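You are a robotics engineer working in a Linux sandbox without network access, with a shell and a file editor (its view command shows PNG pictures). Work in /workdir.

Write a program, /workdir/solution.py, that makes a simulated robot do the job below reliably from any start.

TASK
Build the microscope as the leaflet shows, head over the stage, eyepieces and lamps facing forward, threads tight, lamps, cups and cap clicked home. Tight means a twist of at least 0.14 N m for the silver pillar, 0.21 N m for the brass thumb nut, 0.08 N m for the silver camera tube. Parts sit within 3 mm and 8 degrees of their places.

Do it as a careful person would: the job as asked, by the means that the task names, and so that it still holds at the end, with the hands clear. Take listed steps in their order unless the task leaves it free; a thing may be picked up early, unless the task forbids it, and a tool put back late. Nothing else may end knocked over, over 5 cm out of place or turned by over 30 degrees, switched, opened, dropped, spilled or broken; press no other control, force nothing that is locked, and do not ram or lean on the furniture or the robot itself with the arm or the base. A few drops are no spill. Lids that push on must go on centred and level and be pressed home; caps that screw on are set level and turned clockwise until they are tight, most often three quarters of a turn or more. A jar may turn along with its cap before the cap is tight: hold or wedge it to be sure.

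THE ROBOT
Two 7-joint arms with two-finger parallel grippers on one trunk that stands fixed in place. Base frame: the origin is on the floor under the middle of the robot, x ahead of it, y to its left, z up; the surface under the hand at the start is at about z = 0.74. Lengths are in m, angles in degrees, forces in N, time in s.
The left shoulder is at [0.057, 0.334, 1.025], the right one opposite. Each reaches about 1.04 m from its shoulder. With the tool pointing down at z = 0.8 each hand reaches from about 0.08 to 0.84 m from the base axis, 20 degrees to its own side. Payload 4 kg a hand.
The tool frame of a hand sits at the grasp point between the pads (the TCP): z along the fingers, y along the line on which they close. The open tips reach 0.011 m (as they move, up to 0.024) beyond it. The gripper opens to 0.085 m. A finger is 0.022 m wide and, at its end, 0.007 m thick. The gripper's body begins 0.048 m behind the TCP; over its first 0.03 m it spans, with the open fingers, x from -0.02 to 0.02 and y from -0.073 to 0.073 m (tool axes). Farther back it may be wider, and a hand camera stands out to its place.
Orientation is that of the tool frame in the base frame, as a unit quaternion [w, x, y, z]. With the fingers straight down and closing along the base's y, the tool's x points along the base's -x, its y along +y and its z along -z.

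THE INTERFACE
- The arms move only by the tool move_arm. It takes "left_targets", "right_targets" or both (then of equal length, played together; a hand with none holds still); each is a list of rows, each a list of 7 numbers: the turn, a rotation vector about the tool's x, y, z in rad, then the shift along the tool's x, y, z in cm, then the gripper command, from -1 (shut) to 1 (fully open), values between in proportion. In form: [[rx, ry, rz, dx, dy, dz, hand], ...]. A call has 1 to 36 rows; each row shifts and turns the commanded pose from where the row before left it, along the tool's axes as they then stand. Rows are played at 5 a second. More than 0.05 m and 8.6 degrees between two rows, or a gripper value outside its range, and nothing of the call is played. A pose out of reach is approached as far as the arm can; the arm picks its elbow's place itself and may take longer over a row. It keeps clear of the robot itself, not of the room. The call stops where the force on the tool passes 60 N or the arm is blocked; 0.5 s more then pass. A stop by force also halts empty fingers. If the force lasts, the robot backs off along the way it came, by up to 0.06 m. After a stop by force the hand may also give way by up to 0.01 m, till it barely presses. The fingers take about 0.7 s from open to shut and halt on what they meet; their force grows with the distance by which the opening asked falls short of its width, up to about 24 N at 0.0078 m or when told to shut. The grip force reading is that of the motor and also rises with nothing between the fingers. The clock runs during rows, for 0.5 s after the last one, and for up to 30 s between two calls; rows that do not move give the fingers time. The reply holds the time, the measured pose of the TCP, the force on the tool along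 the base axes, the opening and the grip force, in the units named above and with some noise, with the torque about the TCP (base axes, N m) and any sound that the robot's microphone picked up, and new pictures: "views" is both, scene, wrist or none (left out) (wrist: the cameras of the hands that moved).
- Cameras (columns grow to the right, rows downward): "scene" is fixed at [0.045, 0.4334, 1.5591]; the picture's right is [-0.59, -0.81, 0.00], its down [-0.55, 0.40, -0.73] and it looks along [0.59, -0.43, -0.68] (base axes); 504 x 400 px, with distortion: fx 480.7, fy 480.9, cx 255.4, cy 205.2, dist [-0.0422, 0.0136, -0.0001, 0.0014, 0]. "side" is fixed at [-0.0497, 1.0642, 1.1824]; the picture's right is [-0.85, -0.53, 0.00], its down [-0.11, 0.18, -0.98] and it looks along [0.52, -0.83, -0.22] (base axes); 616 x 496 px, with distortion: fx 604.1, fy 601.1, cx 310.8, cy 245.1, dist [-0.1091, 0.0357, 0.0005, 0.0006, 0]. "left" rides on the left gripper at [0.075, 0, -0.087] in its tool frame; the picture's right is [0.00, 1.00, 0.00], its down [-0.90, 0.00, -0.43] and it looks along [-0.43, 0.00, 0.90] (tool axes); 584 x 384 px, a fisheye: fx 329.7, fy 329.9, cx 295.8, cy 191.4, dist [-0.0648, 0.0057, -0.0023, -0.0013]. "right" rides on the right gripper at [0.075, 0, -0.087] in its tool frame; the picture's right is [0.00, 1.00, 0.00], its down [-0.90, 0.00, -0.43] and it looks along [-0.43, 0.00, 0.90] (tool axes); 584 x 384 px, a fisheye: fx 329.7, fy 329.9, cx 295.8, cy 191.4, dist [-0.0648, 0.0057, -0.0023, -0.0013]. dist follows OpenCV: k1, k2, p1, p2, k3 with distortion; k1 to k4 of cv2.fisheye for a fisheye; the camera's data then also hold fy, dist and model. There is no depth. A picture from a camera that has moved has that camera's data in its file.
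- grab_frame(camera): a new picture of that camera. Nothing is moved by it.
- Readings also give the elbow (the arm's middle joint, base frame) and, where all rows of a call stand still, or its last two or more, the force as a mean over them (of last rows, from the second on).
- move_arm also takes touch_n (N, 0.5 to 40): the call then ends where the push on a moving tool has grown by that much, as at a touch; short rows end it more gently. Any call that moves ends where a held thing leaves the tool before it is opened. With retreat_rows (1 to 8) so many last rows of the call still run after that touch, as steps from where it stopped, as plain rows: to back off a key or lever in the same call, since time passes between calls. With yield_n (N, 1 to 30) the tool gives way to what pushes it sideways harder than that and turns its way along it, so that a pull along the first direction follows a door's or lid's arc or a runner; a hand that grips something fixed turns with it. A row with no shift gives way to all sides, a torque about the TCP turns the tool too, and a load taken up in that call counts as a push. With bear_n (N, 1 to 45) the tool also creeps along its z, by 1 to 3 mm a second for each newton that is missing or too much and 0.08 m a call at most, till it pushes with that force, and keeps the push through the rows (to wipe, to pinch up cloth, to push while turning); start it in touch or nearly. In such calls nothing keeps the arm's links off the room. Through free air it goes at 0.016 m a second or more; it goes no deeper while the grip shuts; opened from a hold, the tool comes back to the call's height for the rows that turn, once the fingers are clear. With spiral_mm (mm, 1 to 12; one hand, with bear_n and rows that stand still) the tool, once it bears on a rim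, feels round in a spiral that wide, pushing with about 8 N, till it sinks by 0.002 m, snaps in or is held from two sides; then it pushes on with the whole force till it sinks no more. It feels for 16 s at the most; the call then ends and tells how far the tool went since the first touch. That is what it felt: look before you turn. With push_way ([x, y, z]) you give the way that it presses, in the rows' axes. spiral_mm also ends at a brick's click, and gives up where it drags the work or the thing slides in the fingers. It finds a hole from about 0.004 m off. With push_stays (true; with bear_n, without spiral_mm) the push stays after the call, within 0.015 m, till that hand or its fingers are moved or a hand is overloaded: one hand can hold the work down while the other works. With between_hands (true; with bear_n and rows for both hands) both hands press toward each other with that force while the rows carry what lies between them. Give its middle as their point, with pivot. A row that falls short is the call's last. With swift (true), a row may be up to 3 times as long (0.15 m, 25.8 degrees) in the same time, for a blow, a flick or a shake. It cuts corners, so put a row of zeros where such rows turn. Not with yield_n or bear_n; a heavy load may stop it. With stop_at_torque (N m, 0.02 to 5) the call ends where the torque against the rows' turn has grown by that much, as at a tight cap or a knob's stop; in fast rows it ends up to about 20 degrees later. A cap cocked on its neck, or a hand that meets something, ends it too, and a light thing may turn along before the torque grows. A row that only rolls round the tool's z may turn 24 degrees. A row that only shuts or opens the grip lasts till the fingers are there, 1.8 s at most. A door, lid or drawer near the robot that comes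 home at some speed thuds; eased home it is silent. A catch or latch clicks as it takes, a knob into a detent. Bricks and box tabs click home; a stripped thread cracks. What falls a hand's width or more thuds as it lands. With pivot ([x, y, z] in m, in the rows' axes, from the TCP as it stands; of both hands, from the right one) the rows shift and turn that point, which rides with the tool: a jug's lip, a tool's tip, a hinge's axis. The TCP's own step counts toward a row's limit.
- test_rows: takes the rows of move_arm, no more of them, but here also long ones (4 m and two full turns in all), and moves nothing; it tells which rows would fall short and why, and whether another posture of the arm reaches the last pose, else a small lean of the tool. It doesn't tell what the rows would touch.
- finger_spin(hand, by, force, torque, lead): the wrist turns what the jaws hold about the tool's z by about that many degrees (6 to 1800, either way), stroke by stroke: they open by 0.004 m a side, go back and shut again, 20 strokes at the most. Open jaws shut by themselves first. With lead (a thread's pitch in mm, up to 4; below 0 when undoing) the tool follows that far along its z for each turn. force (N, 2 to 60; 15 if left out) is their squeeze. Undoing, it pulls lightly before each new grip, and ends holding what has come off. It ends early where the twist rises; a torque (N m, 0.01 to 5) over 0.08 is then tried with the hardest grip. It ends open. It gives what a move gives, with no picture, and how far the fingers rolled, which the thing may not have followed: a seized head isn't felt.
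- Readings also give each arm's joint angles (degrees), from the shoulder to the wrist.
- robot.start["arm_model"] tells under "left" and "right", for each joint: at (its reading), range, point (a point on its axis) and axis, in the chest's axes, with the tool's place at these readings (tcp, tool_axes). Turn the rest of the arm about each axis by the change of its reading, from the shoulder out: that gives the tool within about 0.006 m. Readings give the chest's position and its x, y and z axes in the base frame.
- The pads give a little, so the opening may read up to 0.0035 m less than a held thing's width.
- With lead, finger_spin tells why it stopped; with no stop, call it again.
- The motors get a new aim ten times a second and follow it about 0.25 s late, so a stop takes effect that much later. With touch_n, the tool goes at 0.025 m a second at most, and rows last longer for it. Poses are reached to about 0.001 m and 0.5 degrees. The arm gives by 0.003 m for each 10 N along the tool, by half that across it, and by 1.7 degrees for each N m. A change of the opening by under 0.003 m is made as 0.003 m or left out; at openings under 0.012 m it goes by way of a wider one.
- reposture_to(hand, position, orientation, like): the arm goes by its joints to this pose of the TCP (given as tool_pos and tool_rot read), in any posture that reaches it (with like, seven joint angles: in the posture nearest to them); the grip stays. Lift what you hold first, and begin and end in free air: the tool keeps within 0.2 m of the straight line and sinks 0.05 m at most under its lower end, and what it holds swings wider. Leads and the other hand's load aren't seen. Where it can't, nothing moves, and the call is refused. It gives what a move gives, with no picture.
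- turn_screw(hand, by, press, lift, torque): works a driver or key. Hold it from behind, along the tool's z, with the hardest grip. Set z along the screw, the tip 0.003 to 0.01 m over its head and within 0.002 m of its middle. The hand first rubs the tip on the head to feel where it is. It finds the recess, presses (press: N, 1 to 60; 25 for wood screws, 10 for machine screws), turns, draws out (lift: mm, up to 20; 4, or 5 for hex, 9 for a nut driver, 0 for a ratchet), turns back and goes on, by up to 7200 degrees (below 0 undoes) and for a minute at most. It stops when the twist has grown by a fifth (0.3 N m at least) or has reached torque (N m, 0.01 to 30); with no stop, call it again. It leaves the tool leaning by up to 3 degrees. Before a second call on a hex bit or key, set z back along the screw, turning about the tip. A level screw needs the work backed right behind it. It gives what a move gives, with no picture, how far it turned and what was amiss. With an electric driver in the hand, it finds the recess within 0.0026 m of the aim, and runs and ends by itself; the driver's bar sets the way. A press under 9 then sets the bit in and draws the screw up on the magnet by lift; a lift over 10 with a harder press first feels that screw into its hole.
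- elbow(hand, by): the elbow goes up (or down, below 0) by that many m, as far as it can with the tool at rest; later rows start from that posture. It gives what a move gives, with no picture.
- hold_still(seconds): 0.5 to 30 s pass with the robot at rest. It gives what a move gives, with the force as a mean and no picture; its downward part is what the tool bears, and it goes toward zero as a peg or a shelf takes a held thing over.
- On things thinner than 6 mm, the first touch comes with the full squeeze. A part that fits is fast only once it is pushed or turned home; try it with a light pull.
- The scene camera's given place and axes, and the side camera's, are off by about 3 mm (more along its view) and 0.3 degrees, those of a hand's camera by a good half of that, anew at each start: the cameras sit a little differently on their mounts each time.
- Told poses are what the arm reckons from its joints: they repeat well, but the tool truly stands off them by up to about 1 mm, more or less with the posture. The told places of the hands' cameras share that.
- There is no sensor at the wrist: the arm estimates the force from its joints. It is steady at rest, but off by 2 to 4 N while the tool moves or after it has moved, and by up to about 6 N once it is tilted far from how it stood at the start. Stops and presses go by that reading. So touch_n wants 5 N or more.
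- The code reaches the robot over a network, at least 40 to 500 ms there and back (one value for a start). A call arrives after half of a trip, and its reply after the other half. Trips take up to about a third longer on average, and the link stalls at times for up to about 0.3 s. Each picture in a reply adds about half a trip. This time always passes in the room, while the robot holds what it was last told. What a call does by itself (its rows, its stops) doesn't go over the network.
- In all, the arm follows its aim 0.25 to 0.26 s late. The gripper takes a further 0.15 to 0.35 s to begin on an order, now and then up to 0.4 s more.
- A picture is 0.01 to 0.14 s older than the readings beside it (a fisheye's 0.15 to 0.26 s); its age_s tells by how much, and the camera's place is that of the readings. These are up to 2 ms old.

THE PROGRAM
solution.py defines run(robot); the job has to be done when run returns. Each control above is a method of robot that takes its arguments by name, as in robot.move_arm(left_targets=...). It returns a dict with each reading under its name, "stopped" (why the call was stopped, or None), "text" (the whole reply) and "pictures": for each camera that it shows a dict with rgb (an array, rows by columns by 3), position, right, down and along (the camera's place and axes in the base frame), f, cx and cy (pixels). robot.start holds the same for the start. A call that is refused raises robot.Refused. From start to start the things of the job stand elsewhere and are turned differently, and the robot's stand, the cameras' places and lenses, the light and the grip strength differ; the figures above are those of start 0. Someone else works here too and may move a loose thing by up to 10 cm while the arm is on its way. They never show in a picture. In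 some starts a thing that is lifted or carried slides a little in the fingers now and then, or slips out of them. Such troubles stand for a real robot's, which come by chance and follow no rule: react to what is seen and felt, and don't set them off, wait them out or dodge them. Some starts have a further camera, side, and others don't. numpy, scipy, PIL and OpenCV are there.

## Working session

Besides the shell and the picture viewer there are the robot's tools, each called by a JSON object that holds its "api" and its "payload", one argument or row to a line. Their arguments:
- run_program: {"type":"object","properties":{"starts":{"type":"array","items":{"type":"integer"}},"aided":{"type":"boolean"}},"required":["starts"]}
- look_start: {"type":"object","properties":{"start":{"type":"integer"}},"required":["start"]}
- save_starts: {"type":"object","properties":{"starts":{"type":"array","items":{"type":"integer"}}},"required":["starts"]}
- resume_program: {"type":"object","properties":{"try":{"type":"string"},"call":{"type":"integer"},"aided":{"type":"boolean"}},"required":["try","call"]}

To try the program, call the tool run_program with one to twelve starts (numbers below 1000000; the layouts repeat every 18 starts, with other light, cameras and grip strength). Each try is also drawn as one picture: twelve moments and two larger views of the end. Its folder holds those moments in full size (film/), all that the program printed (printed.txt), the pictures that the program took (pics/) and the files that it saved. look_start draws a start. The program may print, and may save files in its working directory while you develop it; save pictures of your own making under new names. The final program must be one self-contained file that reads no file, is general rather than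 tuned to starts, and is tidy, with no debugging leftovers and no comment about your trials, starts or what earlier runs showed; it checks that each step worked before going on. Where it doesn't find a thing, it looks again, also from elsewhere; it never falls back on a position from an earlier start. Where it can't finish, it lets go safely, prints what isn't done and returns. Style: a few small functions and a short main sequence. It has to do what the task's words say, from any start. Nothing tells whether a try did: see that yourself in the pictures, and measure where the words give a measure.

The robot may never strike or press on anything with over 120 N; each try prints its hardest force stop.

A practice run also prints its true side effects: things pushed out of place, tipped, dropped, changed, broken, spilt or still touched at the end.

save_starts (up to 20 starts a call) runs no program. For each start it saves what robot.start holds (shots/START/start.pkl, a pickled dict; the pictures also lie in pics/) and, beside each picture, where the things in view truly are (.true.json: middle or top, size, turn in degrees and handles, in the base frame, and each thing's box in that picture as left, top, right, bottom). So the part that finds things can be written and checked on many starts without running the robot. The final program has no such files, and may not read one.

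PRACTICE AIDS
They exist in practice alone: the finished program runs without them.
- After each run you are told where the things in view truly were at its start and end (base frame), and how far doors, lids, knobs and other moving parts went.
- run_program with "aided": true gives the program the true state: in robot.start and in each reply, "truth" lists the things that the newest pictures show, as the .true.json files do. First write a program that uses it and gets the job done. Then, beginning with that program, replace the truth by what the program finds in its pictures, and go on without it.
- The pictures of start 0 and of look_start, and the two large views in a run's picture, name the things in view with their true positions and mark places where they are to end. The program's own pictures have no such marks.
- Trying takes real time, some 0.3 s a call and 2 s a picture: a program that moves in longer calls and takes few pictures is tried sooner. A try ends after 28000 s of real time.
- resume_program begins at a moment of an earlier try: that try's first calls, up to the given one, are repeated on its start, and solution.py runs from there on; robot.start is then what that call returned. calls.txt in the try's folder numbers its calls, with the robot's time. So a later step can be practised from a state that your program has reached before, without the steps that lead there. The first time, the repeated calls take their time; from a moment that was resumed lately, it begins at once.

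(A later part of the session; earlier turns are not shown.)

View /workdir/v/m0.png

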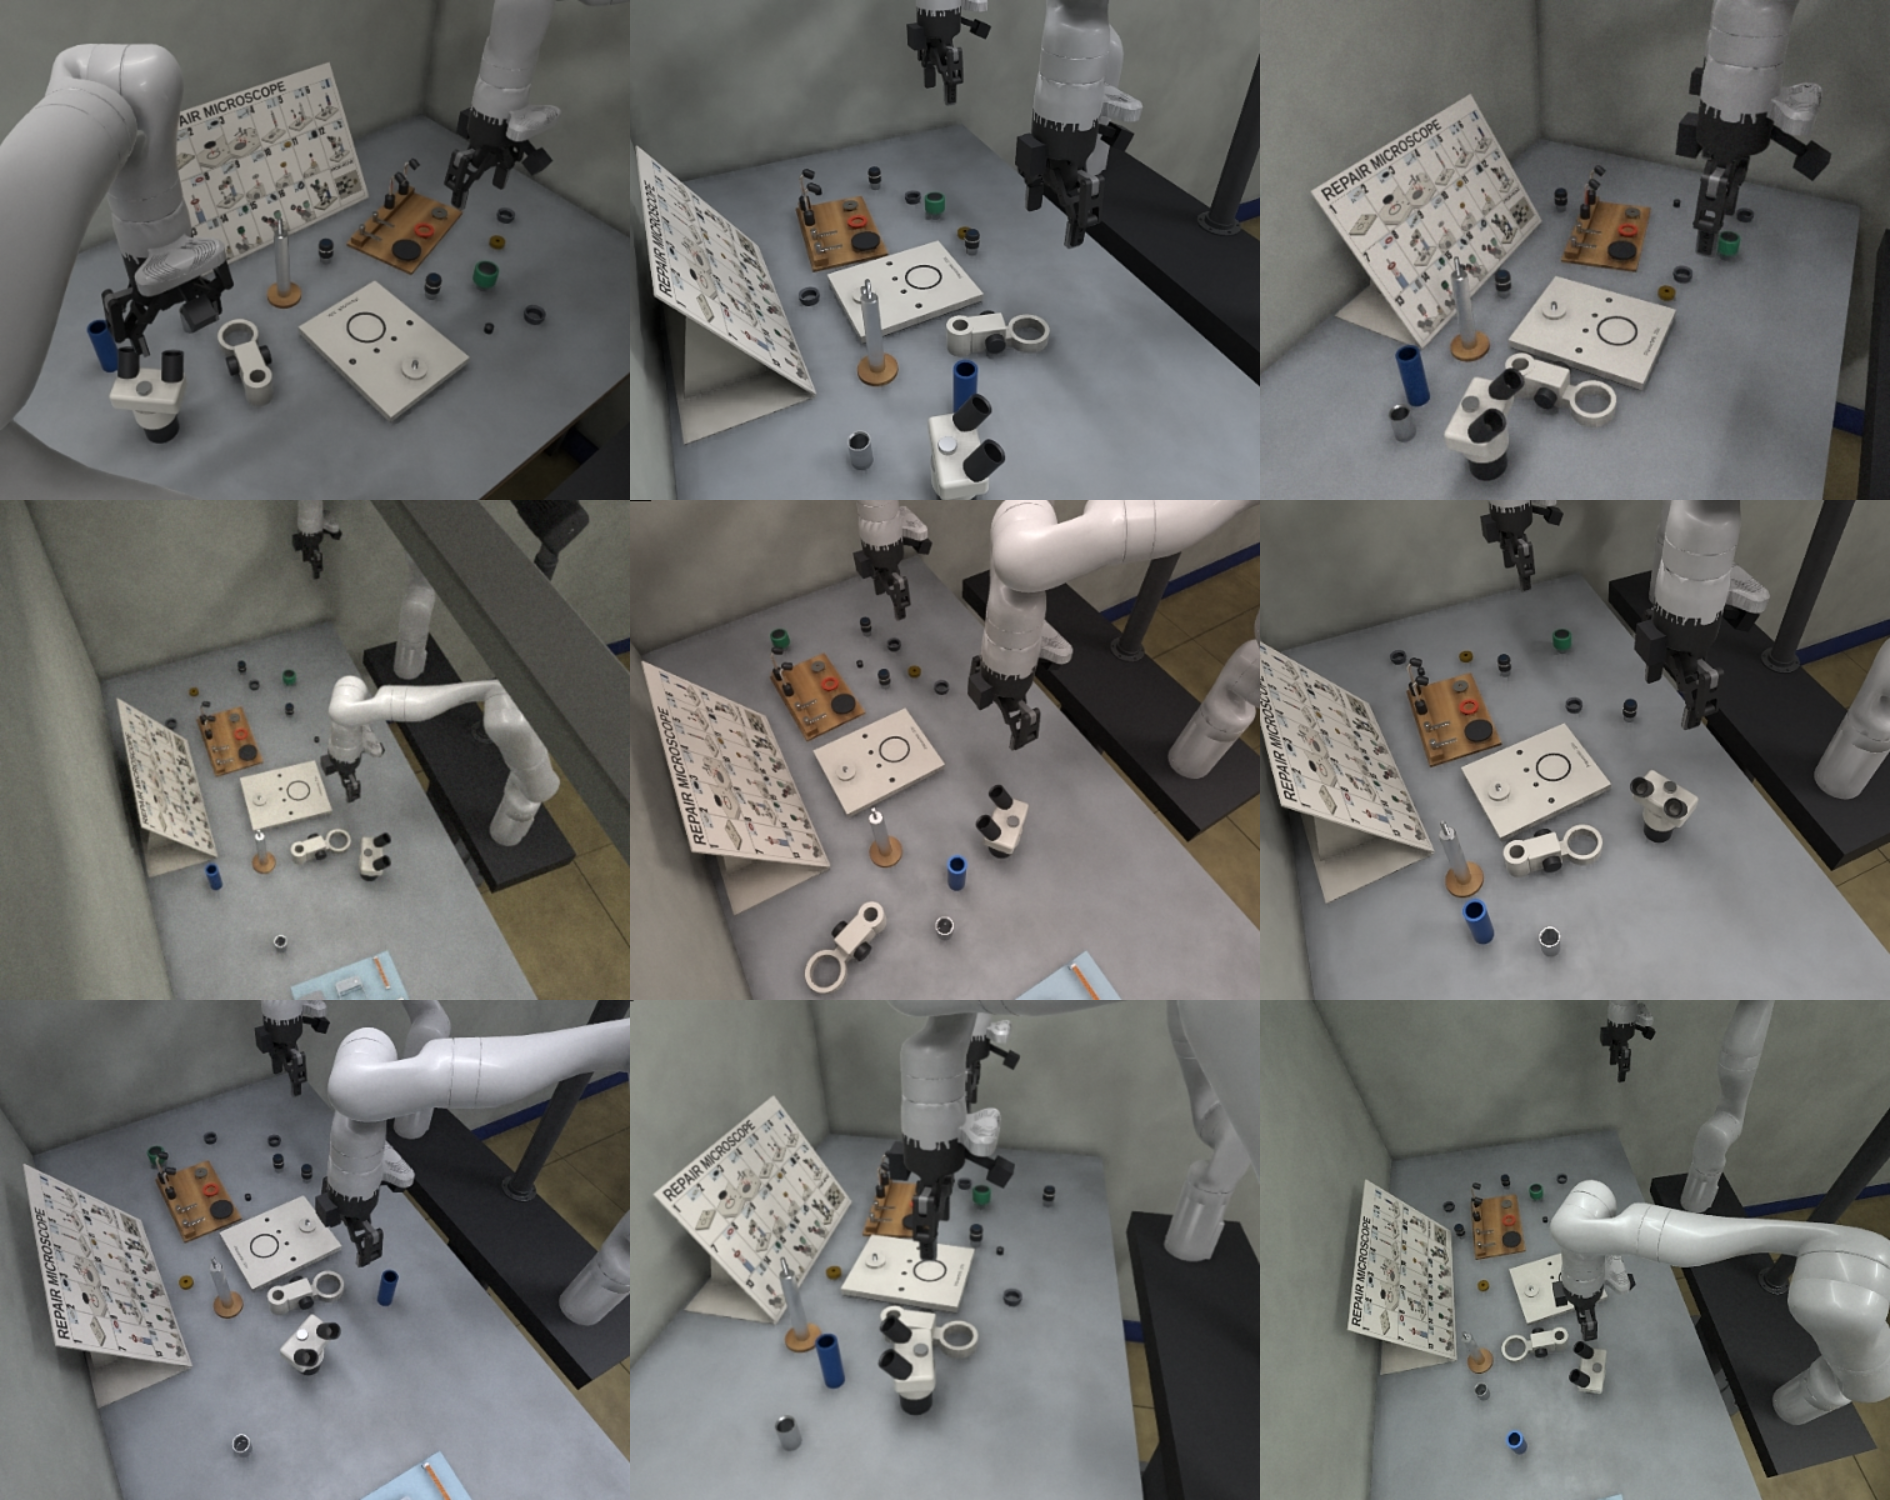

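View /workdir/v/m1.png

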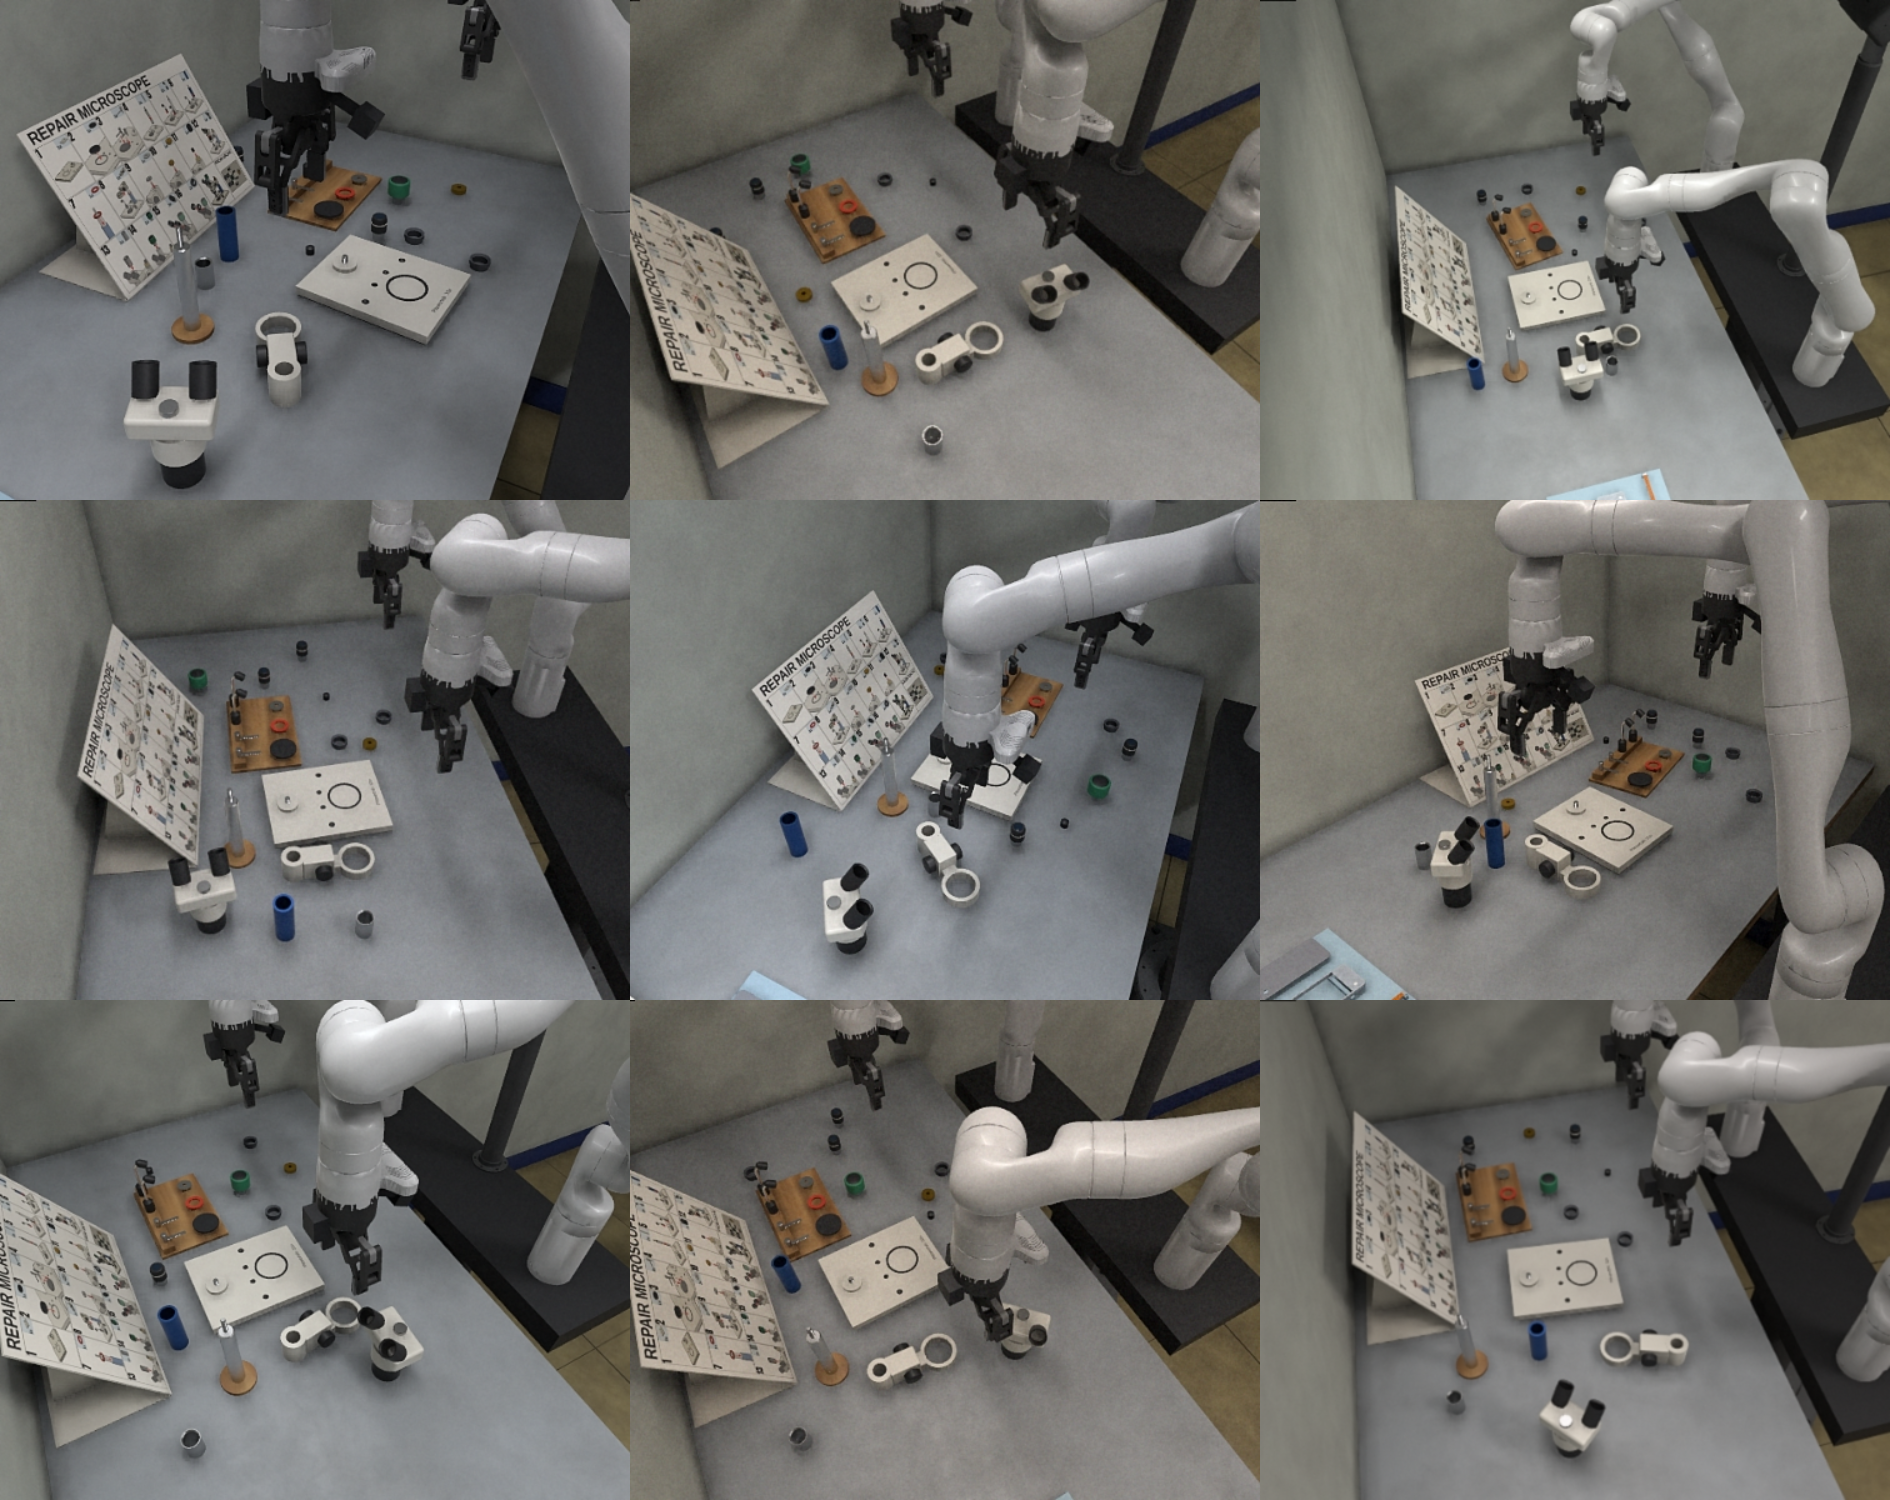

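```bash
cd /workdir && python3 -c "
import json,collections
D=collections.defaultdict(list)
for i in range(18):
    T={}
    for c in ['scene','left','right','side']:
        for t in json.load(open(f'shots/{i}/pics/000_{c}.true.json'))['things']:
            T[(t['name'],tuple(t['centre']))]=t
    for k,t in T.items(): D[t['name']].append((i,t['centre'][0],t['centre'][1],t['yaw']))
for n,v in D.items():
    if n in('stage clip','spot lamp','steel washer','red thrust ring'): continue
    print(n); print('  ',' '.join('%d:(%.2f,%.2f,%d)'%x for x in v))
"; python3 -c "
import pickle
for i in range(18):
    s=pickle.load(open(f'/workdir/shots/{i}/start.pkl','rb'))
    p=s['pictures']
    print(i,[ (c,p[c]['f'],p[c]['cx'],p[c]['cy'],p[c]['rgb'].shape[:2]) for c in ('left','right')], p['left']['dist'], p['scene']['position'], p['side']['position'], s['arm_model']['left']['point'][0], s['left_tool_rot'], s['right_tool_rot'])
"
```

```text
microscope base
   0:(0.50,-0.03,93) 1:(0.63,-0.08,-88) 2:(0.61,0.09,-89) 3:(0.61,0.01,-94) 4:(0.65,-0.02,-90) 5:(0.60,0.09,-84) 6:(0.57,-0.14,92) 7:(0.64,-0.13,-92) 8:(0.56,-0.11,-81) 9:(0.47,-0.04,-95) 10:(0.61,0.04,-87) 11:(0.62,-0.06,-90) 12:(0.59,-0.09,-87) 13:(0.62,0.06,-91) 14:(0.58,0.10,-93) 15:(0.62,0.08,-90) 16:(0.60,0.04,-88) 17:(0.60,-0.00,-95)
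black stage plate
   0:(0.65,-0.22,-71) 1:(0.65,-0.24,-95) 2:(0.64,-0.12,-78) 3:(0.67,-0.18,-90) 4:(0.66,-0.20,-88) 5:(0.66,-0.07,-91) 6:(0.65,-0.29,-90) 7:(0.67,-0.29,-84) 8:(0.66,-0.29,-90) 9:(0.66,-0.20,-90) 10:(0.61,-0.15,-90) 11:(0.61,-0.24,-78) 12:(0.66,-0.25,-90) 13:(0.59,-0.14,-90) 14:(0.62,-0.10,-81) 15:(0.66,-0.10,-88) 16:(0.67,-0.12,-89) 17:(0.67,-0.20,-89)
blue spacer sleeve
   0:(0.74,0.35,81) 1:(0.65,0.20,1) 2:(0.79,0.33,92) 3:(0.87,0.20,-118) 4:(0.64,0.30,62) 5:(0.78,0.33,82) 6:(0.43,0.11,-137) 7:(0.70,0.15,5) 8:(0.71,0.28,-164) 9:(0.76,-0.01,-141) 10:(0.79,0.12,71) 11:(0.87,0.15,-105) 12:(0.70,0.18,-121) 13:(0.85,0.40,44) 14:(0.68,0.31,-171) 15:(0.80,0.15,-93) 16:(0.79,-0.02,112) 17:(0.68,0.16,-47)
focus arm
   0:(0.61,0.17,76) 1:(0.54,0.10,-105) 2:(0.60,0.24,-86) 3:(0.57,0.20,-89) 4:(0.87,0.31,109) 5:(0.63,0.25,-97) 6:(0.58,0.02,-96) 7:(0.56,0.03,-90) 8:(0.64,0.06,89) 9:(0.54,0.18,34) 10:(0.60,0.22,-91) 11:(0.53,0.12,-88) 12:(0.61,0.06,-90) 13:(0.58,0.31,-123) 14:(0.55,0.26,-91) 15:(0.55,0.25,-79) 16:(0.64,0.25,-93) 17:(0.48,0.21,72)
microscope head
   0:(0.59,0.33,48) 1:(0.71,0.32,-105) 2:(0.63,0.38,-80) 3:(0.47,0.31,-114) 4:(0.54,0.28,37) 5:(0.44,0.28,117) 6:(0.64,0.17,-157) 7:(0.56,0.17,104) 8:(0.53,0.17,70) 9:(0.56,0.39,26) 10:(0.42,0.25,173) 11:(0.63,0.23,0) 12:(0.83,0.13,8) 13:(0.65,0.50,-53) 14:(0.65,0.42,-51) 15:(0.49,0.37,90) 16:(0.46,0.32,135) 17:(0.66,0.36,-49)
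green eyepiece camera
   0:(0.50,-0.28,91) 1:(0.48,-0.29,138) 2:(0.46,-0.21,-12) 3:(0.45,-0.41,-113) 4:(0.71,-0.46,110) 5:(0.40,-0.25,-112) 6:(0.74,-0.53,-39) 7:(0.53,-0.41,-99) 8:(0.56,-0.45,-161) 9:(0.56,-0.32,58) 10:(0.65,-0.41,21) 11:(0.94,-0.39,-33) 12:(0.83,-0.50,-112) 13:(0.37,0.01,-25) 14:(0.53,-0.23,24) 15:(0.54,-0.18,-42) 16:(0.57,-0.19,-125) 17:(0.57,-0.27,54)
eyepiece
   0:(0.73,-0.09,110) 0:(0.54,-0.19,4) 1:(0.56,-0.46,-97) 1:(0.47,-0.14,-163) 2:(0.80,0.07,19) 2:(0.83,-0.23,114) 3:(0.58,-0.51,-40) 3:(0.50,-0.28,-111) 4:(0.54,-0.21,-130) 4:(0.50,-0.40,-84) 5:(0.55,-0.23,-8) 5:(0.36,0.02,-149) 6:(0.42,-0.29,59) 6:(0.46,-0.36,-146) 7:(0.52,-0.26,-167) 7:(0.37,-0.45,151) 8:(0.66,-0.52,155) 8:(0.81,-0.35,-10) 9:(0.54,-0.18,-91) 9:(0.93,-0.30,45) 10:(0.89,-0.28,20) 10:(0.76,-0.39,-171) 11:(0.76,-0.48,129) 11:(0.49,-0.29,148) 12:(0.68,-0.49,-110) 12:(0.57,-0.59,-142) 13:(0.48,0.20,-9) 13:(0.34,-0.13,-60) 14:(0.61,-0.34,-108) 14:(0.76,-0.36,21) 15:(0.42,0.00,-53) 15:(0.79,0.00,172) 16:(0.57,-0.34,-61) 16:(0.53,-0.43,112) 17:(0.74,-0.46,177) 17:(0.47,-0.44,-170)
silver pillar
   0:(0.70,0.03,-125) 1:(0.74,0.07,-71) 2:(0.78,0.21,-79) 3:(0.73,0.18,-74) 4:(0.73,0.18,-88) 5:(0.78,0.23,-95) 6:(0.74,-0.04,-84) 7:(0.78,0.07,-82) 8:(0.79,0.06,-82) 9:(0.70,0.18,-94) 10:(0.74,0.19,-87) 11:(0.78,0.14,-75) 12:(0.77,0.00,-100) 13:(0.75,0.22,-120) 14:(0.75,0.24,-86) 15:(0.72,0.27,-75) 16:(0.78,0.19,-91) 17:(0.82,0.16,-86)
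brass thumb nut
   0:(0.56,-0.40,177) 1:(0.45,-0.19,-75) 2:(0.53,-0.05,158) 3:(0.76,-0.48,-7) 4:(0.46,-0.21,-73) 5:(0.61,-0.32,84) 6:(0.80,-0.13,-179) 7:(0.79,-0.10,3) 8:(0.76,-0.15,49) 9:(0.46,-0.42,111) 10:(0.79,-0.05,-38) 11:(0.45,-0.45,162) 12:(0.47,-0.25,134) 13:(0.87,-0.25,-132) 14:(0.80,0.16,-82) 15:(0.41,-0.20,-51) 16:(0.43,-0.10,49) 17:(0.58,-0.49,107)
0 [('left', 329.7, 295.8, 191.4, (384, 584)), ('right', 329.7, 295.8, 191.4, (384, 584))] [-0.0648  0.0057 -0.0023 -0.0013] [0.045  0.4334 1.5591] [-0.0497  1.0642  1.1824] [0.06, 0.33, -0.1284] [0.0, 0.001, 1.0, 0.0] [0.0, -0.002, 1.0, 0.0]
1 [('left', 329.7, 295.8, 191.4, (384, 584)), ('right', 329.7, 295.8, 191.4, (384, 584))] [-0.0648  0.0057 -0.0023 -0.0013] [0.8919 0.6681 1.4301] [-0.0944  0.9888  1.104 ] [0.06, 0.33, -0.1284] [0.0, 0.001, 1.0, 0.0] [0.0, 0.001, 1.0, 0.001]
2 [('left', 329.7, 295.8, 191.4, (384, 584)), ('right', 329.7, 295.8, 191.4, (384, 584))] [-0.0648  0.0057 -0.0023 -0.0013] [0.3352 0.7419 1.4274] [-0.0064  1.1174  1.1068] [0.06, 0.33, -0.1284] [0.0, -0.001, 1.0, 0.0] [0.001, -0.001, 1.0, 0.0]
3 [('left', 329.7, 295.8, 191.4, (384, 584)), ('right', 329.7, 295.8, 191.4, (384, 584))] [-0.0648  0.0057 -0.0023 -0.0013] [0.8592 0.9469 2.3475] [0.3942 0.8929 1.2414] [0.06, 0.33, -0.1284] [0.0, 0.0, 1.0, 0.0] [0.001, 0.0, 1.0, 0.0]
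4 [('left', 329.7, 295.8, 191.4, (384, 584)), ('right', 329.7, 295.8, 191.4, (384, 584))] [-0.0648  0.0057 -0.0023 -0.0013] [0.8094 0.55   1.6332] [0.0363 0.6441 1.1916] [0.06, 0.33, -0.1284] [0.0, 0.001, 1.0, -0.001] [0.0, 0.0, 1.0, 0.0]
5 [('left', 329.7, 295.8, 191.4, (384, 584)), ('right', 329.7, 295.8, 191.4, (384, 584))] [-0.0648  0.0057 -0.0023 -0.0013] [0.7696 0.6807 1.5702] [0.1884 0.8635 1.2278] [0.06, 0.33, -0.1284] [0.001, 0.0, 1.0, -0.001] [0.001, 0.001, 1.0, 0.0]
6 [('left', 329.7, 295.8, 191.4, (384, 584)), ('right', 329.7, 295.8, 191.4, (384, 584))] [-0.0648  0.0057 -0.0023 -0.0013] [0.79   0.4754 1.6313] [0.1141 0.7116 1.1693] [0.06, 0.33, -0.1284] [0.0, 0.0, 1.0, 0.0] [0.001, 0.0, 1.0, 0.0]
7 [('left', 329.7, 295.8, 191.4, (384, 584)), ('right', 329.7, 295.8, 191.4, (384, 584))] [-0.0648  0.0057 -0.0023 -0.0013] [0.4254 0.6198 1.4142] [0.1524 1.4244 1.3224] [0.06, 0.33, -0.1284] [0.001, 0.0, 1.0, 0.0] [0.0, 0.0, 1.0, 0.0]
8 [('left', 329.7, 295.8, 191.4, (384, 584)), ('right', 329.7, 295.8, 191.4, (384, 584))] [-0.0648  0.0057 -0.0023 -0.0013] [0.6179 0.4535 1.7386] [0.3663 0.8133 1.1591] [0.06, 0.33, -0.1284] [0.0, 0.0, 1.0, 0.0] [0.0, 0.0, 1.0, 0.0]
9 [('left', 329.7, 295.8, 191.4, (384, 584)), ('right', 329.7, 295.8, 191.4, (384, 584))] [-0.0648  0.0057 -0.0023 -0.0013] [0.2028 0.7491 1.3839] [-0.0402  1.5198  1.3911] [0.06, 0.33, -0.1284] [0.0, 0.0, 1.0, 0.0] [0.001, 0.0, 1.0, 0.0]
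10 [('left', 329.7, 295.8, 191.4, (384, 584)), ('right', 329.7, 295.8, 191.4, (384, 584))] [-0.0648  0.0057 -0.0023 -0.0013] [0.852  0.5878 1.5332] [0.2044 1.1206 1.3399] [0.06, 0.33, -0.1284] [0.0, 0.0, 1.0, 0.0] [-0.001, 0.001, 1.0, -0.001]
11 [('left', 329.7, 295.8, 191.4, (384, 584)), ('right', 329.7, 295.8, 191.4, (384, 584))] [-0.0648  0.0057 -0.0023 -0.0013] [0.8412 1.0063 2.1346] [0.4275 0.7391 1.17  ] [0.06, 0.33, -0.1284] [0.0, 0.0, 1.0, 0.0] [0.001, 0.0, 1.0, 0.0]
12 [('left', 329.7, 295.8, 191.4, (384, 584)), ('right', 329.7, 295.8, 191.4, (384, 584))] [-0.0648  0.0057 -0.0023 -0.0013] [0.7311 0.7381 1.7302] [0.4487 0.6414 1.1709] [0.06, 0.33, -0.1284] [0.0, 0.001, 1.0, 0.0] [0.0, 0.001, 1.0, 0.001]
13 [('left', 329.7, 295.8, 191.4, (384, 584)), ('right', 329.7, 295.8, 191.4, (384, 584))] [-0.0648  0.0057 -0.0023 -0.0013] [0.328  0.8259 1.5878] [-0.1021  0.8173  1.0824] [0.06, 0.33, -0.1284] [0.0, 0.0, 1.0, 0.0] [0.001, 0.001, 1.0, 0.0]
14 [('left', 329.7, 295.8, 191.4, (384, 584)), ('right', 329.7, 295.8, 191.4, (384, 584))] [-0.0648  0.0057 -0.0023 -0.0013] [-0.0737  0.9754  1.5372] [-0.368   1.4172  1.2082] [0.06, 0.33, -0.1284] [0.0, 0.0, 1.0, 0.0] [0.0, 0.001, 1.0, 0.0]
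15 [('left', 329.7, 295.8, 191.4, (384, 584)), ('right', 329.7, 295.8, 191.4, (384, 584))] [-0.0648  0.0057 -0.0023 -0.0013] [0.7762 0.6839 1.5255] [0.3065 0.8833 1.1704] [0.06, 0.33, -0.1284] [0.0, 0.0, 1.0, 0.001] [0.0, 0.0, 1.0, 0.0]
16 [('left', 329.7, 295.8, 191.4, (384, 584)), ('right', 329.7, 295.8, 191.4, (384, 584))] [-0.0648  0.0057 -0.0023 -0.0013] [0.7341 0.5827 1.6387] [-0.2364  1.9398  1.5416] [0.06, 0.33, -0.1284] [-0.001, -0.001, 1.0, -0.001] [0.0, 0.0, 1.0, 0.0]
17 [('left', 329.7, 295.8, 191.4, (384, 584)), ('right', 329.7, 295.8, 191.4, (384, 584))] [-0.0648  0.0057 -0.0023 -0.0013] [0.7562 0.8171 1.8819] [0.3402 0.8505 1.0656] [0.06, 0.33, -0.1284] [0.0, 0.0, 1.0, 0.0] [0.0, 0.0, 1.0, 0.001]
```

```bash
cd /workdir && cat > geo.py <<'EOF'
import numpy as np, cv2, json, pickle
def rays(cam, uv):
    uv=np.asarray(uv,float).reshape(-1,1,2)
    K=np.array([[cam['f'],0,cam['cx']],[0,cam['fy'],cam['cy']],[0,0,1]])
    d=np.array(cam['dist'],float)
    if cam['model']=='fisheye': n=cv2.fisheye.undistortPoints(uv,K,d)
    else: n=cv2.undistortPoints(uv,K,d)
    n=n.reshape(-1,2)
    A=np.array([cam['right'],cam['down'],cam['along']])
    r=np.c_[n,np.ones(len(n))]@A
    return r/np.linalg.norm(r,axis=1,keepdims=True)
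def project(cam,P):
    P=np.asarray(P,float).reshape(-1,3)
    A=np.array([cam['right'],cam['down'],cam['along']])
    q=(P-np.array(cam['position']))@A.T
    d=cam['dist']
    if cam['model']=='fisheye':
        r=np.hypot(q[:,0],q[:,1])+1e-12; t=np.arctan2(r,q[:,2]); t2=t*t
        s=t*(1+t2*(d[0]+t2*(d[1]+t2*(d[2]+t2*d[3]))))/r
        x,y=q[:,0]*s,q[:,1]*s
    else:
        a,b=q[:,0]/q[:,2],q[:,1]/q[:,2]; r2=a*a+b*b; k=1+r2*(d[0]+r2*(d[1]+r2*d[4]))
        x=a*k+2*d[2]*a*b+d[3]*(r2+2*a*a); y=b*k+d[2]*(r2+2*b*b)+2*d[3]*a*b
    return np.c_[cam['f']*x+cam['cx'],cam['fy']*y+cam['cy']]
def onplane(cam,uv,z):
    r=rays(cam,uv); p=np.array(cam['position'])
    return p+r*((z-p[2])/r[:,2])[:,None]
def tri(obs):
    A=np.zeros((3,3)); b=np.zeros(3)
    for cam,uv in obs:
        r=rays(cam,uv)[0]; M=np.eye(3)-np.outer(r,r); A+=M; b+=M@np.array(cam['position'])
    return np.linalg.solve(A,b)
def load(path):
    path=path.replace('.png','').replace('.json','')
    c=json.load(open(path+'.json')); c['rgb']=cv2.imread(path+'.png')[:,:,::-1].copy(); return c
def start(i): return pickle.load(open(f'/workdir/shots/{i}/start.pkl','rb'))
EOF
python3 -c "
from geo import *
s=start(0)['pictures']
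print(tri([(s['scene'],(885/3,470/3)),(s['side'],(885/3,822/3))]))
print(onplane(s['side'],[(565/3,945/3),(885/3,822/3),(397/3,912/3)],0.742))
s=start(9)['pictures']
k=504/630
print(onplane(s['scene'],[(128*k,297*k),(40*k,273*k)],0.742))
import cv2
for i in (2,9,7):
  s=start(i)['pictures']
  cv2.imwrite(f'v/a{i}.png',np.hstack([cv2.resize(s['scene']['rgb'][:,:,::-1],(1008,800)),cv2.resize(s['side']['rgb'][:,:,::-1],(994,800))]))
"

```

```text
[ 0.85159559 -0.29801295  0.73706636]
[[ 0.84747979  0.13408137  0.742     ]
 [ 0.83714846 -0.28032493  0.742     ]
 [ 1.01337966  0.14758029  0.742     ]]
[[0.84941203 0.16953125 0.742     ]
 [1.03130565 0.18787336 0.742     ]]
```

View /workdir/v/a9.png

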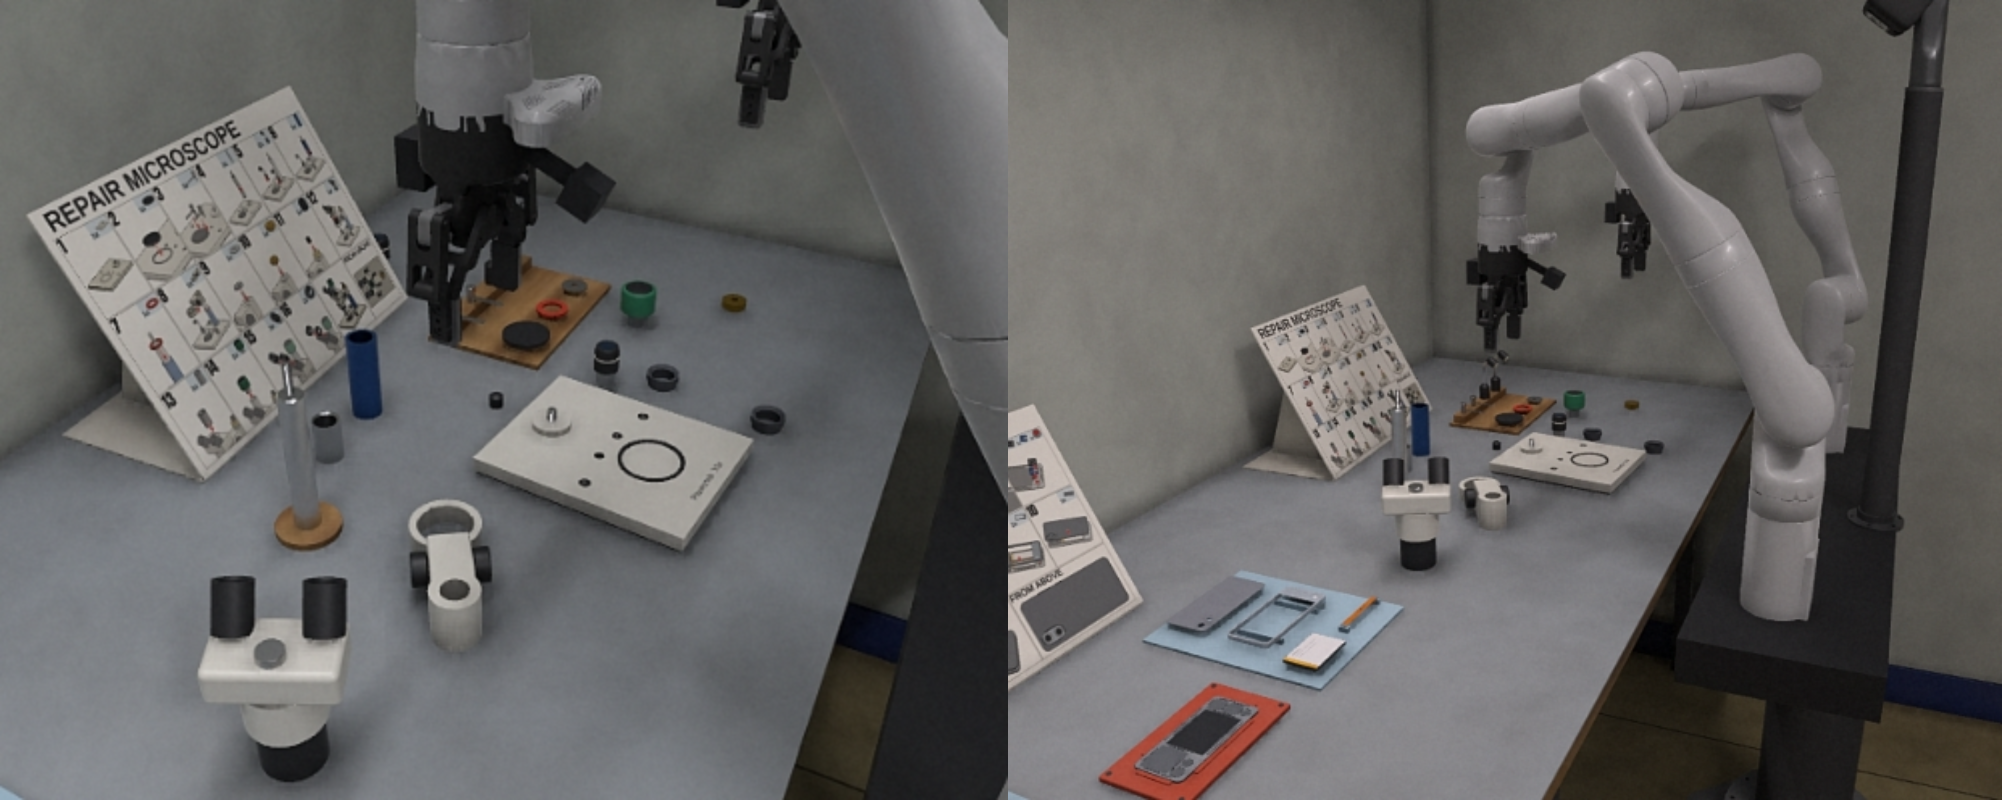

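```bash
cd /workdir && python3 -c "
from geo import *
k=0.8
s=start(4)['pictures']
print(onplane(s['scene'],[((828-630)*k,(865-500)*k),((735-630)*k,(912-500)*k),((765-630)*k,(720-500)*k)],0.742))
"
cat > lib0.py <<'EOF'
import numpy as np, cv2, time
from scipy.spatial.transform import Rotation as Rot
DOWN=np.array([[-1.,0,0],[0,1,0],[0,0,-1]])
def Rz(a): return Rot.from_euler('z',a,degrees=True).as_matrix()
def Ry(a): return Rot.from_euler('y',a,degrees=True).as_matrix()
def Rx(a): return Rot.from_euler('x',a,degrees=True).as_matrix()
def qmat(q): return Rot.from_quat([q[1],q[2],q[3],q[0]]).as_matrix()
class Arm:
    def __init__(s,robot,hand):
        s.robot,s.hand=robot,hand; s.take(robot.start); s.g=1.0
    def take(s,r):
        s.r=r; s.p=np.array(r[s.hand+'_tool_pos']); s.R=qmat(r[s.hand+'_tool_rot'])
    def rows(s,p,R,g,step=0.04,ang=8.0,n=1):
        rv=Rot.from_matrix(s.R.T@R).as_rotvec(); d=p-s.p
        n=int(max(n,np.ceil(np.linalg.norm(d)/step),np.ceil(np.degrees(np.linalg.norm(rv))/ang)))
        out=[]; Rk=s.R
        for k in range(n):
            out.append([*map(float,rv/n),*map(float,100*Rk.T@d/n),g]); Rk=Rk@Rot.from_rotvec(rv/n).as_matrix()
        return out
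    def go(s,p=None,R=None,g=None,step=0.04,n=1,still=0,**kw):
        p=s.p if p is None else np.array(p,float); R=s.R if R is None else R
        if g is not None: s.g=g
        rows=s.rows(p,R,s.g,step,n=n)+[[0]*6+[s.g]]*still
        while rows:
            r=s.robot.move_arm(**{s.hand+'_targets':rows[:36]},**kw); rows=rows[36:]
            s.take(r)
            if r['stopped']: print('stopped',r['stopped']); break
        print(s.hand,'t',r['clock'],'err mm',np.round(1000*(s.p-p),1),'deg',np.round(np.degrees(Rot.from_matrix(s.R@R.T).as_rotvec()),2),'J',r[s.hand+'_joint angles'])
        return r
    def look(s):
        return s.robot.grab_frame(camera=s.hand)
EOF
cat lib0.py > solution.py; cat >> solution.py <<'EOF'
def run(robot):
    L,R=Arm(robot,'left'),Arm(robot,'right')
    L.go([0.45,0.35,1.1],DOWN)
    R.go([0.6,-0.19,1.1],DOWN)
    x0=0.86
    for sdist,pitch,D,ys in ((0.24,30,0.19,(-0.22,-0.08,0.06)),(0.15,25,0.19,(0.06,-0.08,-0.22)),(0.06,10,0.20,(-0.22,-0.08,0.06))):
        for y in ys:
            Rm=Ry(-pitch)@DOWN
            tgt=np.array([x0+sdist*0.5,y,0.74+sdist*0.866])
            along=Rm@np.array([-0.43,0,0.9]); dn=Rm@np.array([-0.9,0,-0.43])
            cam=tgt-D*along+0.025*dn
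            tcp=cam-Rm@np.array([0.075,0,-0.087])
            print(tcp)
            R.go(tcp,Rm,still=1)
            r=R.look()
    print(r['text']); print(r.keys())
EOF
```

```text
[[ 0.84404764  0.14777081  0.742     ]
 [ 1.02931118  0.14462056  0.742     ]
 [ 0.83371298 -0.25552775  0.742     ]]
```

{"api": "run_program", "payload": {
  "starts": [4]
}}

```text
start 4: the program ran to its end; ended at 18 s after 20 calls; force stops 0; side effects: none; picture: runs/002_start4/film.png
truly, at the start (base frame, m): microscope base middle [0.652, -0.017, 0.761], turned -90.0 degrees; black stage plate middle [0.656, -0.196, 0.759], turned -88.0 degrees; stage clip middle [0.73, -0.178, 0.768], turned -88.0 degrees; stage clip middle [0.732, -0.228, 0.768], turned -88.0 degrees; blue spacer sleeve middle [0.644, 0.299, 0.787], turned 62.0 degrees; red thrust ring middle [0.658, -0.271, 0.758], turned -88.0 degrees; focus arm middle [0.871, 0.307, 0.765], turned 109.0 degrees; steel washer middle [0.661, -0.341, 0.757], turned -88.0 degrees; microscope head middle [0.536, 0.276, 0.818], turned 37.0 degrees; green eyepiece camera middle [0.712, -0.462, 0.766], turned 110.0 degrees; eyepiece middle [0.54, -0.209, 0.765], turned -130.0 degrees; eyepiece middle [0.5, -0.398, 0.765], turned -84.0 degrees; spot lamp middle [0.744, -0.287, 0.805], turned -88.0 degrees; spot lamp middle [0.746, -0.347, 0.805], turned -88.0 degrees; silver pillar middle [0.733, 0.177, 0.837], turned -88.0 degrees; brass thumb nut middle [0.46, -0.208, 0.747], turned -73.0 degrees
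truly, at the end (base frame, m): microscope base middle [0.652, -0.017, 0.761], turned -90.0 degrees; black stage plate middle [0.656, -0.196, 0.759], turned -88.0 degrees; stage clip middle [0.73, -0.178, 0.768], turned -88.0 degrees; stage clip middle [0.732, -0.228, 0.768], turned -88.0 degrees; blue spacer sleeve middle [0.644, 0.299, 0.787], turned 62.0 degrees; red thrust ring middle [0.658, -0.271, 0.758], turned -88.0 degrees; focus arm middle [0.871, 0.307, 0.765], turned 109.0 degrees; steel washer middle [0.661, -0.341, 0.757], turned -88.0 degrees; microscope head middle [0.536, 0.276, 0.818], turned 37.0 degrees; green eyepiece camera middle [0.712, -0.462, 0.766], turned 110.0 degrees; eyepiece middle [0.54, -0.209, 0.765], turned -130.0 degrees; eyepiece middle [0.5, -0.398, 0.765], turned -84.0 degrees; spot lamp middle [0.744, -0.287, 0.805], turned -88.0 degrees; spot lamp middle [0.746, -0.347, 0.805], turned -88.0 degrees; silver pillar middle [0.733, 0.177, 0.837], turned -88.0 degrees; brass thumb nut middle [0.46, -0.208, 0.747], turned -73.0 degrees
left t 1.9 err mm [-0.2  0.1  0.8] deg [-0.23 -0.11  0.  ] J [-33.1, 14.0, -39.0, 83.6, 8.6, 85.4, 174.3]
right t 3.4 err mm [ 0.  -1.   0.1] deg [0.11 0.11 0.  ] J [-2.2, 41.8, -46.9, 44.8, 29.7, 102.0, 150.4]
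[ 0.9463082  -0.22        1.03779591]
right t 5.6 err mm [-152.9   13.5   27.5] deg [ 0.06 12.75 -0.22] J [10.5, 62.8, -37.4, 1.8, 40.3, 98.9, 169.2]
[ 0.9463082  -0.08        1.03779591]
right t 7.0 err mm [-145.9 -120.3   24.6] deg [-0.06 11.7   0.22] J [11.1, 63.3, -37.1, 1.5, 40.4, 97.6, 169.3]
[0.9463082  0.06       1.03779591]
right t 8.4 err mm [-142.  -249.6   22.4] deg [ 0.05 10.89  0.25] J [12.0, 63.7, -36.8, 1.2, 40.5, 96.7, 168.6]
[0.90927658 0.06       0.96245003]
right t 9.8 err mm [-101.2 -239.6   93.8] deg [0.2  5.19 0.16] J [12.4, 63.7, -36.6, 2.6, 40.4, 94.9, 167.1]
[ 0.90927658 -0.08        0.96245003]
right t 11.2 err mm [-96.1 -93.1  87. ] deg [0.22 4.72 0.05] J [13.1, 64.5, -35.8, 2.0, 39.9, 94.0, 166.9]
[ 0.90927658 -0.22        0.96245003]
right t 13.0 err mm [-73.9  35.1  63.5] deg [0.31 3.21 0.19] J [12.0, 67.0, -35.5, 1.2, 39.6, 90.7, 168.3]
[ 0.88330929 -0.22        0.89613076]
right t 14.6 err mm [-45.4  31.7 118.4] deg [  0.33 -11.32   0.14] J [11.1, 67.3, -35.6, 3.1, 39.3, 89.4, 167.8]
[ 0.88330929 -0.08        0.89613076]
right t 16.1 err mm [ -45.3 -105.2  114.3] deg [  0.34 -11.2    0.03] J [11.1, 67.2, -35.5, 4.2, 39.2, 88.6, 167.1]
[0.88330929 0.06       0.89613076]
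right t 17.6 err mm [ -45.1 -236.7  109.7] deg [  0.23 -11.2    0.02] J [12.3, 68.2, -34.2, 2.3, 38.4, 89.2, 167.2]
taken
dict_keys(['stopped', 'text', 'taken', 'pictures'])
```

```bash
cd /workdir && ls runs/002_start4 runs/002_start4/pics; cat runs/002_start4/calls.txt | head; python3 -c "
from geo import *
m=start(0)['arm_model']
for h in ('left','right'):
    P=np.array(m[h]['point']); A=np.array(m[h]['axis'])
    print(np.linalg.norm(P[3]-P[1]),np.linalg.norm(P[5]-P[3]),np.linalg.norm(np.array(m[h]['tcp'])-P[5]))
"
cat lib0.py > solution.py; cat >> solution.py <<'EOF'
def run(robot):
    L,R=Arm(robot,'left'),Arm(robot,'right')
    L.go([0.45,0.35,1.05],DOWN)
    R.go([0.6,-0.19,1.05],DOWN)
    x0=0.845
    for arm,sy,ys in ((R,-1,(-0.205,-0.07)),(L,1,(0.075,))):
      if arm is L: R.go([0.6,-0.25,1.05],Ry(-30)@DOWN); R.go([0.45,-0.35,1.05],DOWN); L.go([0.55,0.05,1.08],Ry(-30)@DOWN)
      for sdist,D in ((0.225,0.17),(0.135,0.17),(0.05,0.19)):
        for y in ys:
            for pitch in range(20,70,2):
                Rm=Ry(-pitch)@DOWN
                tgt=np.array([x0+sdist*0.52,y,0.74+sdist*0.85])
                along=Rm@np.array([-0.43,0,0.9]); dn=Rm@np.array([-0.9,0,-0.43])
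                cam=tgt-D*along+0.025*dn
                tcp=cam-Rm@np.array([0.075,0,-0.087])
                w=tcp-0.31*Rm[:,2]
                if np.linalg.norm(w-[0.057,sy*0.334,1.025])<0.715: break
            print(tcp,pitch,cam)
            arm.go(tcp,Rm,still=1)
            r=arm.look()
EOF
```

```text
runs/002_start4:
calls.txt
film
film.png
pics
printed.txt
solution.py

runs/002_start4/pics:
000_left.json
000_left.png
000_right.json
000_right.png
000_scene.json
000_scene.png
000_side.json
000_side.png
005_right.json
005_right.png
007_right.json
007_right.png
009_right.json
009_right.png
011_right.json
011_right.png
014_right.json
014_right.png
016_right.json
016_right.png
018_right.json
018_right.png
020_right.json
020_right.png
023_right.json
023_right.png
1 1.9 s move_arm
2 3.4 s move_arm
3 5.6 s move_arm
4 5.9 s grab_frame
5 7.0 s move_arm
6 7.3 s grab_frame
7 8.4 s move_arm
8 8.7 s grab_frame
9 9.8 s move_arm
10 10.1 s grab_frame
0.42077369214341337 0.31447640611022 0.30950003231017603
0.42078918712343355 0.3144550842330268 0.30950008077543373
```

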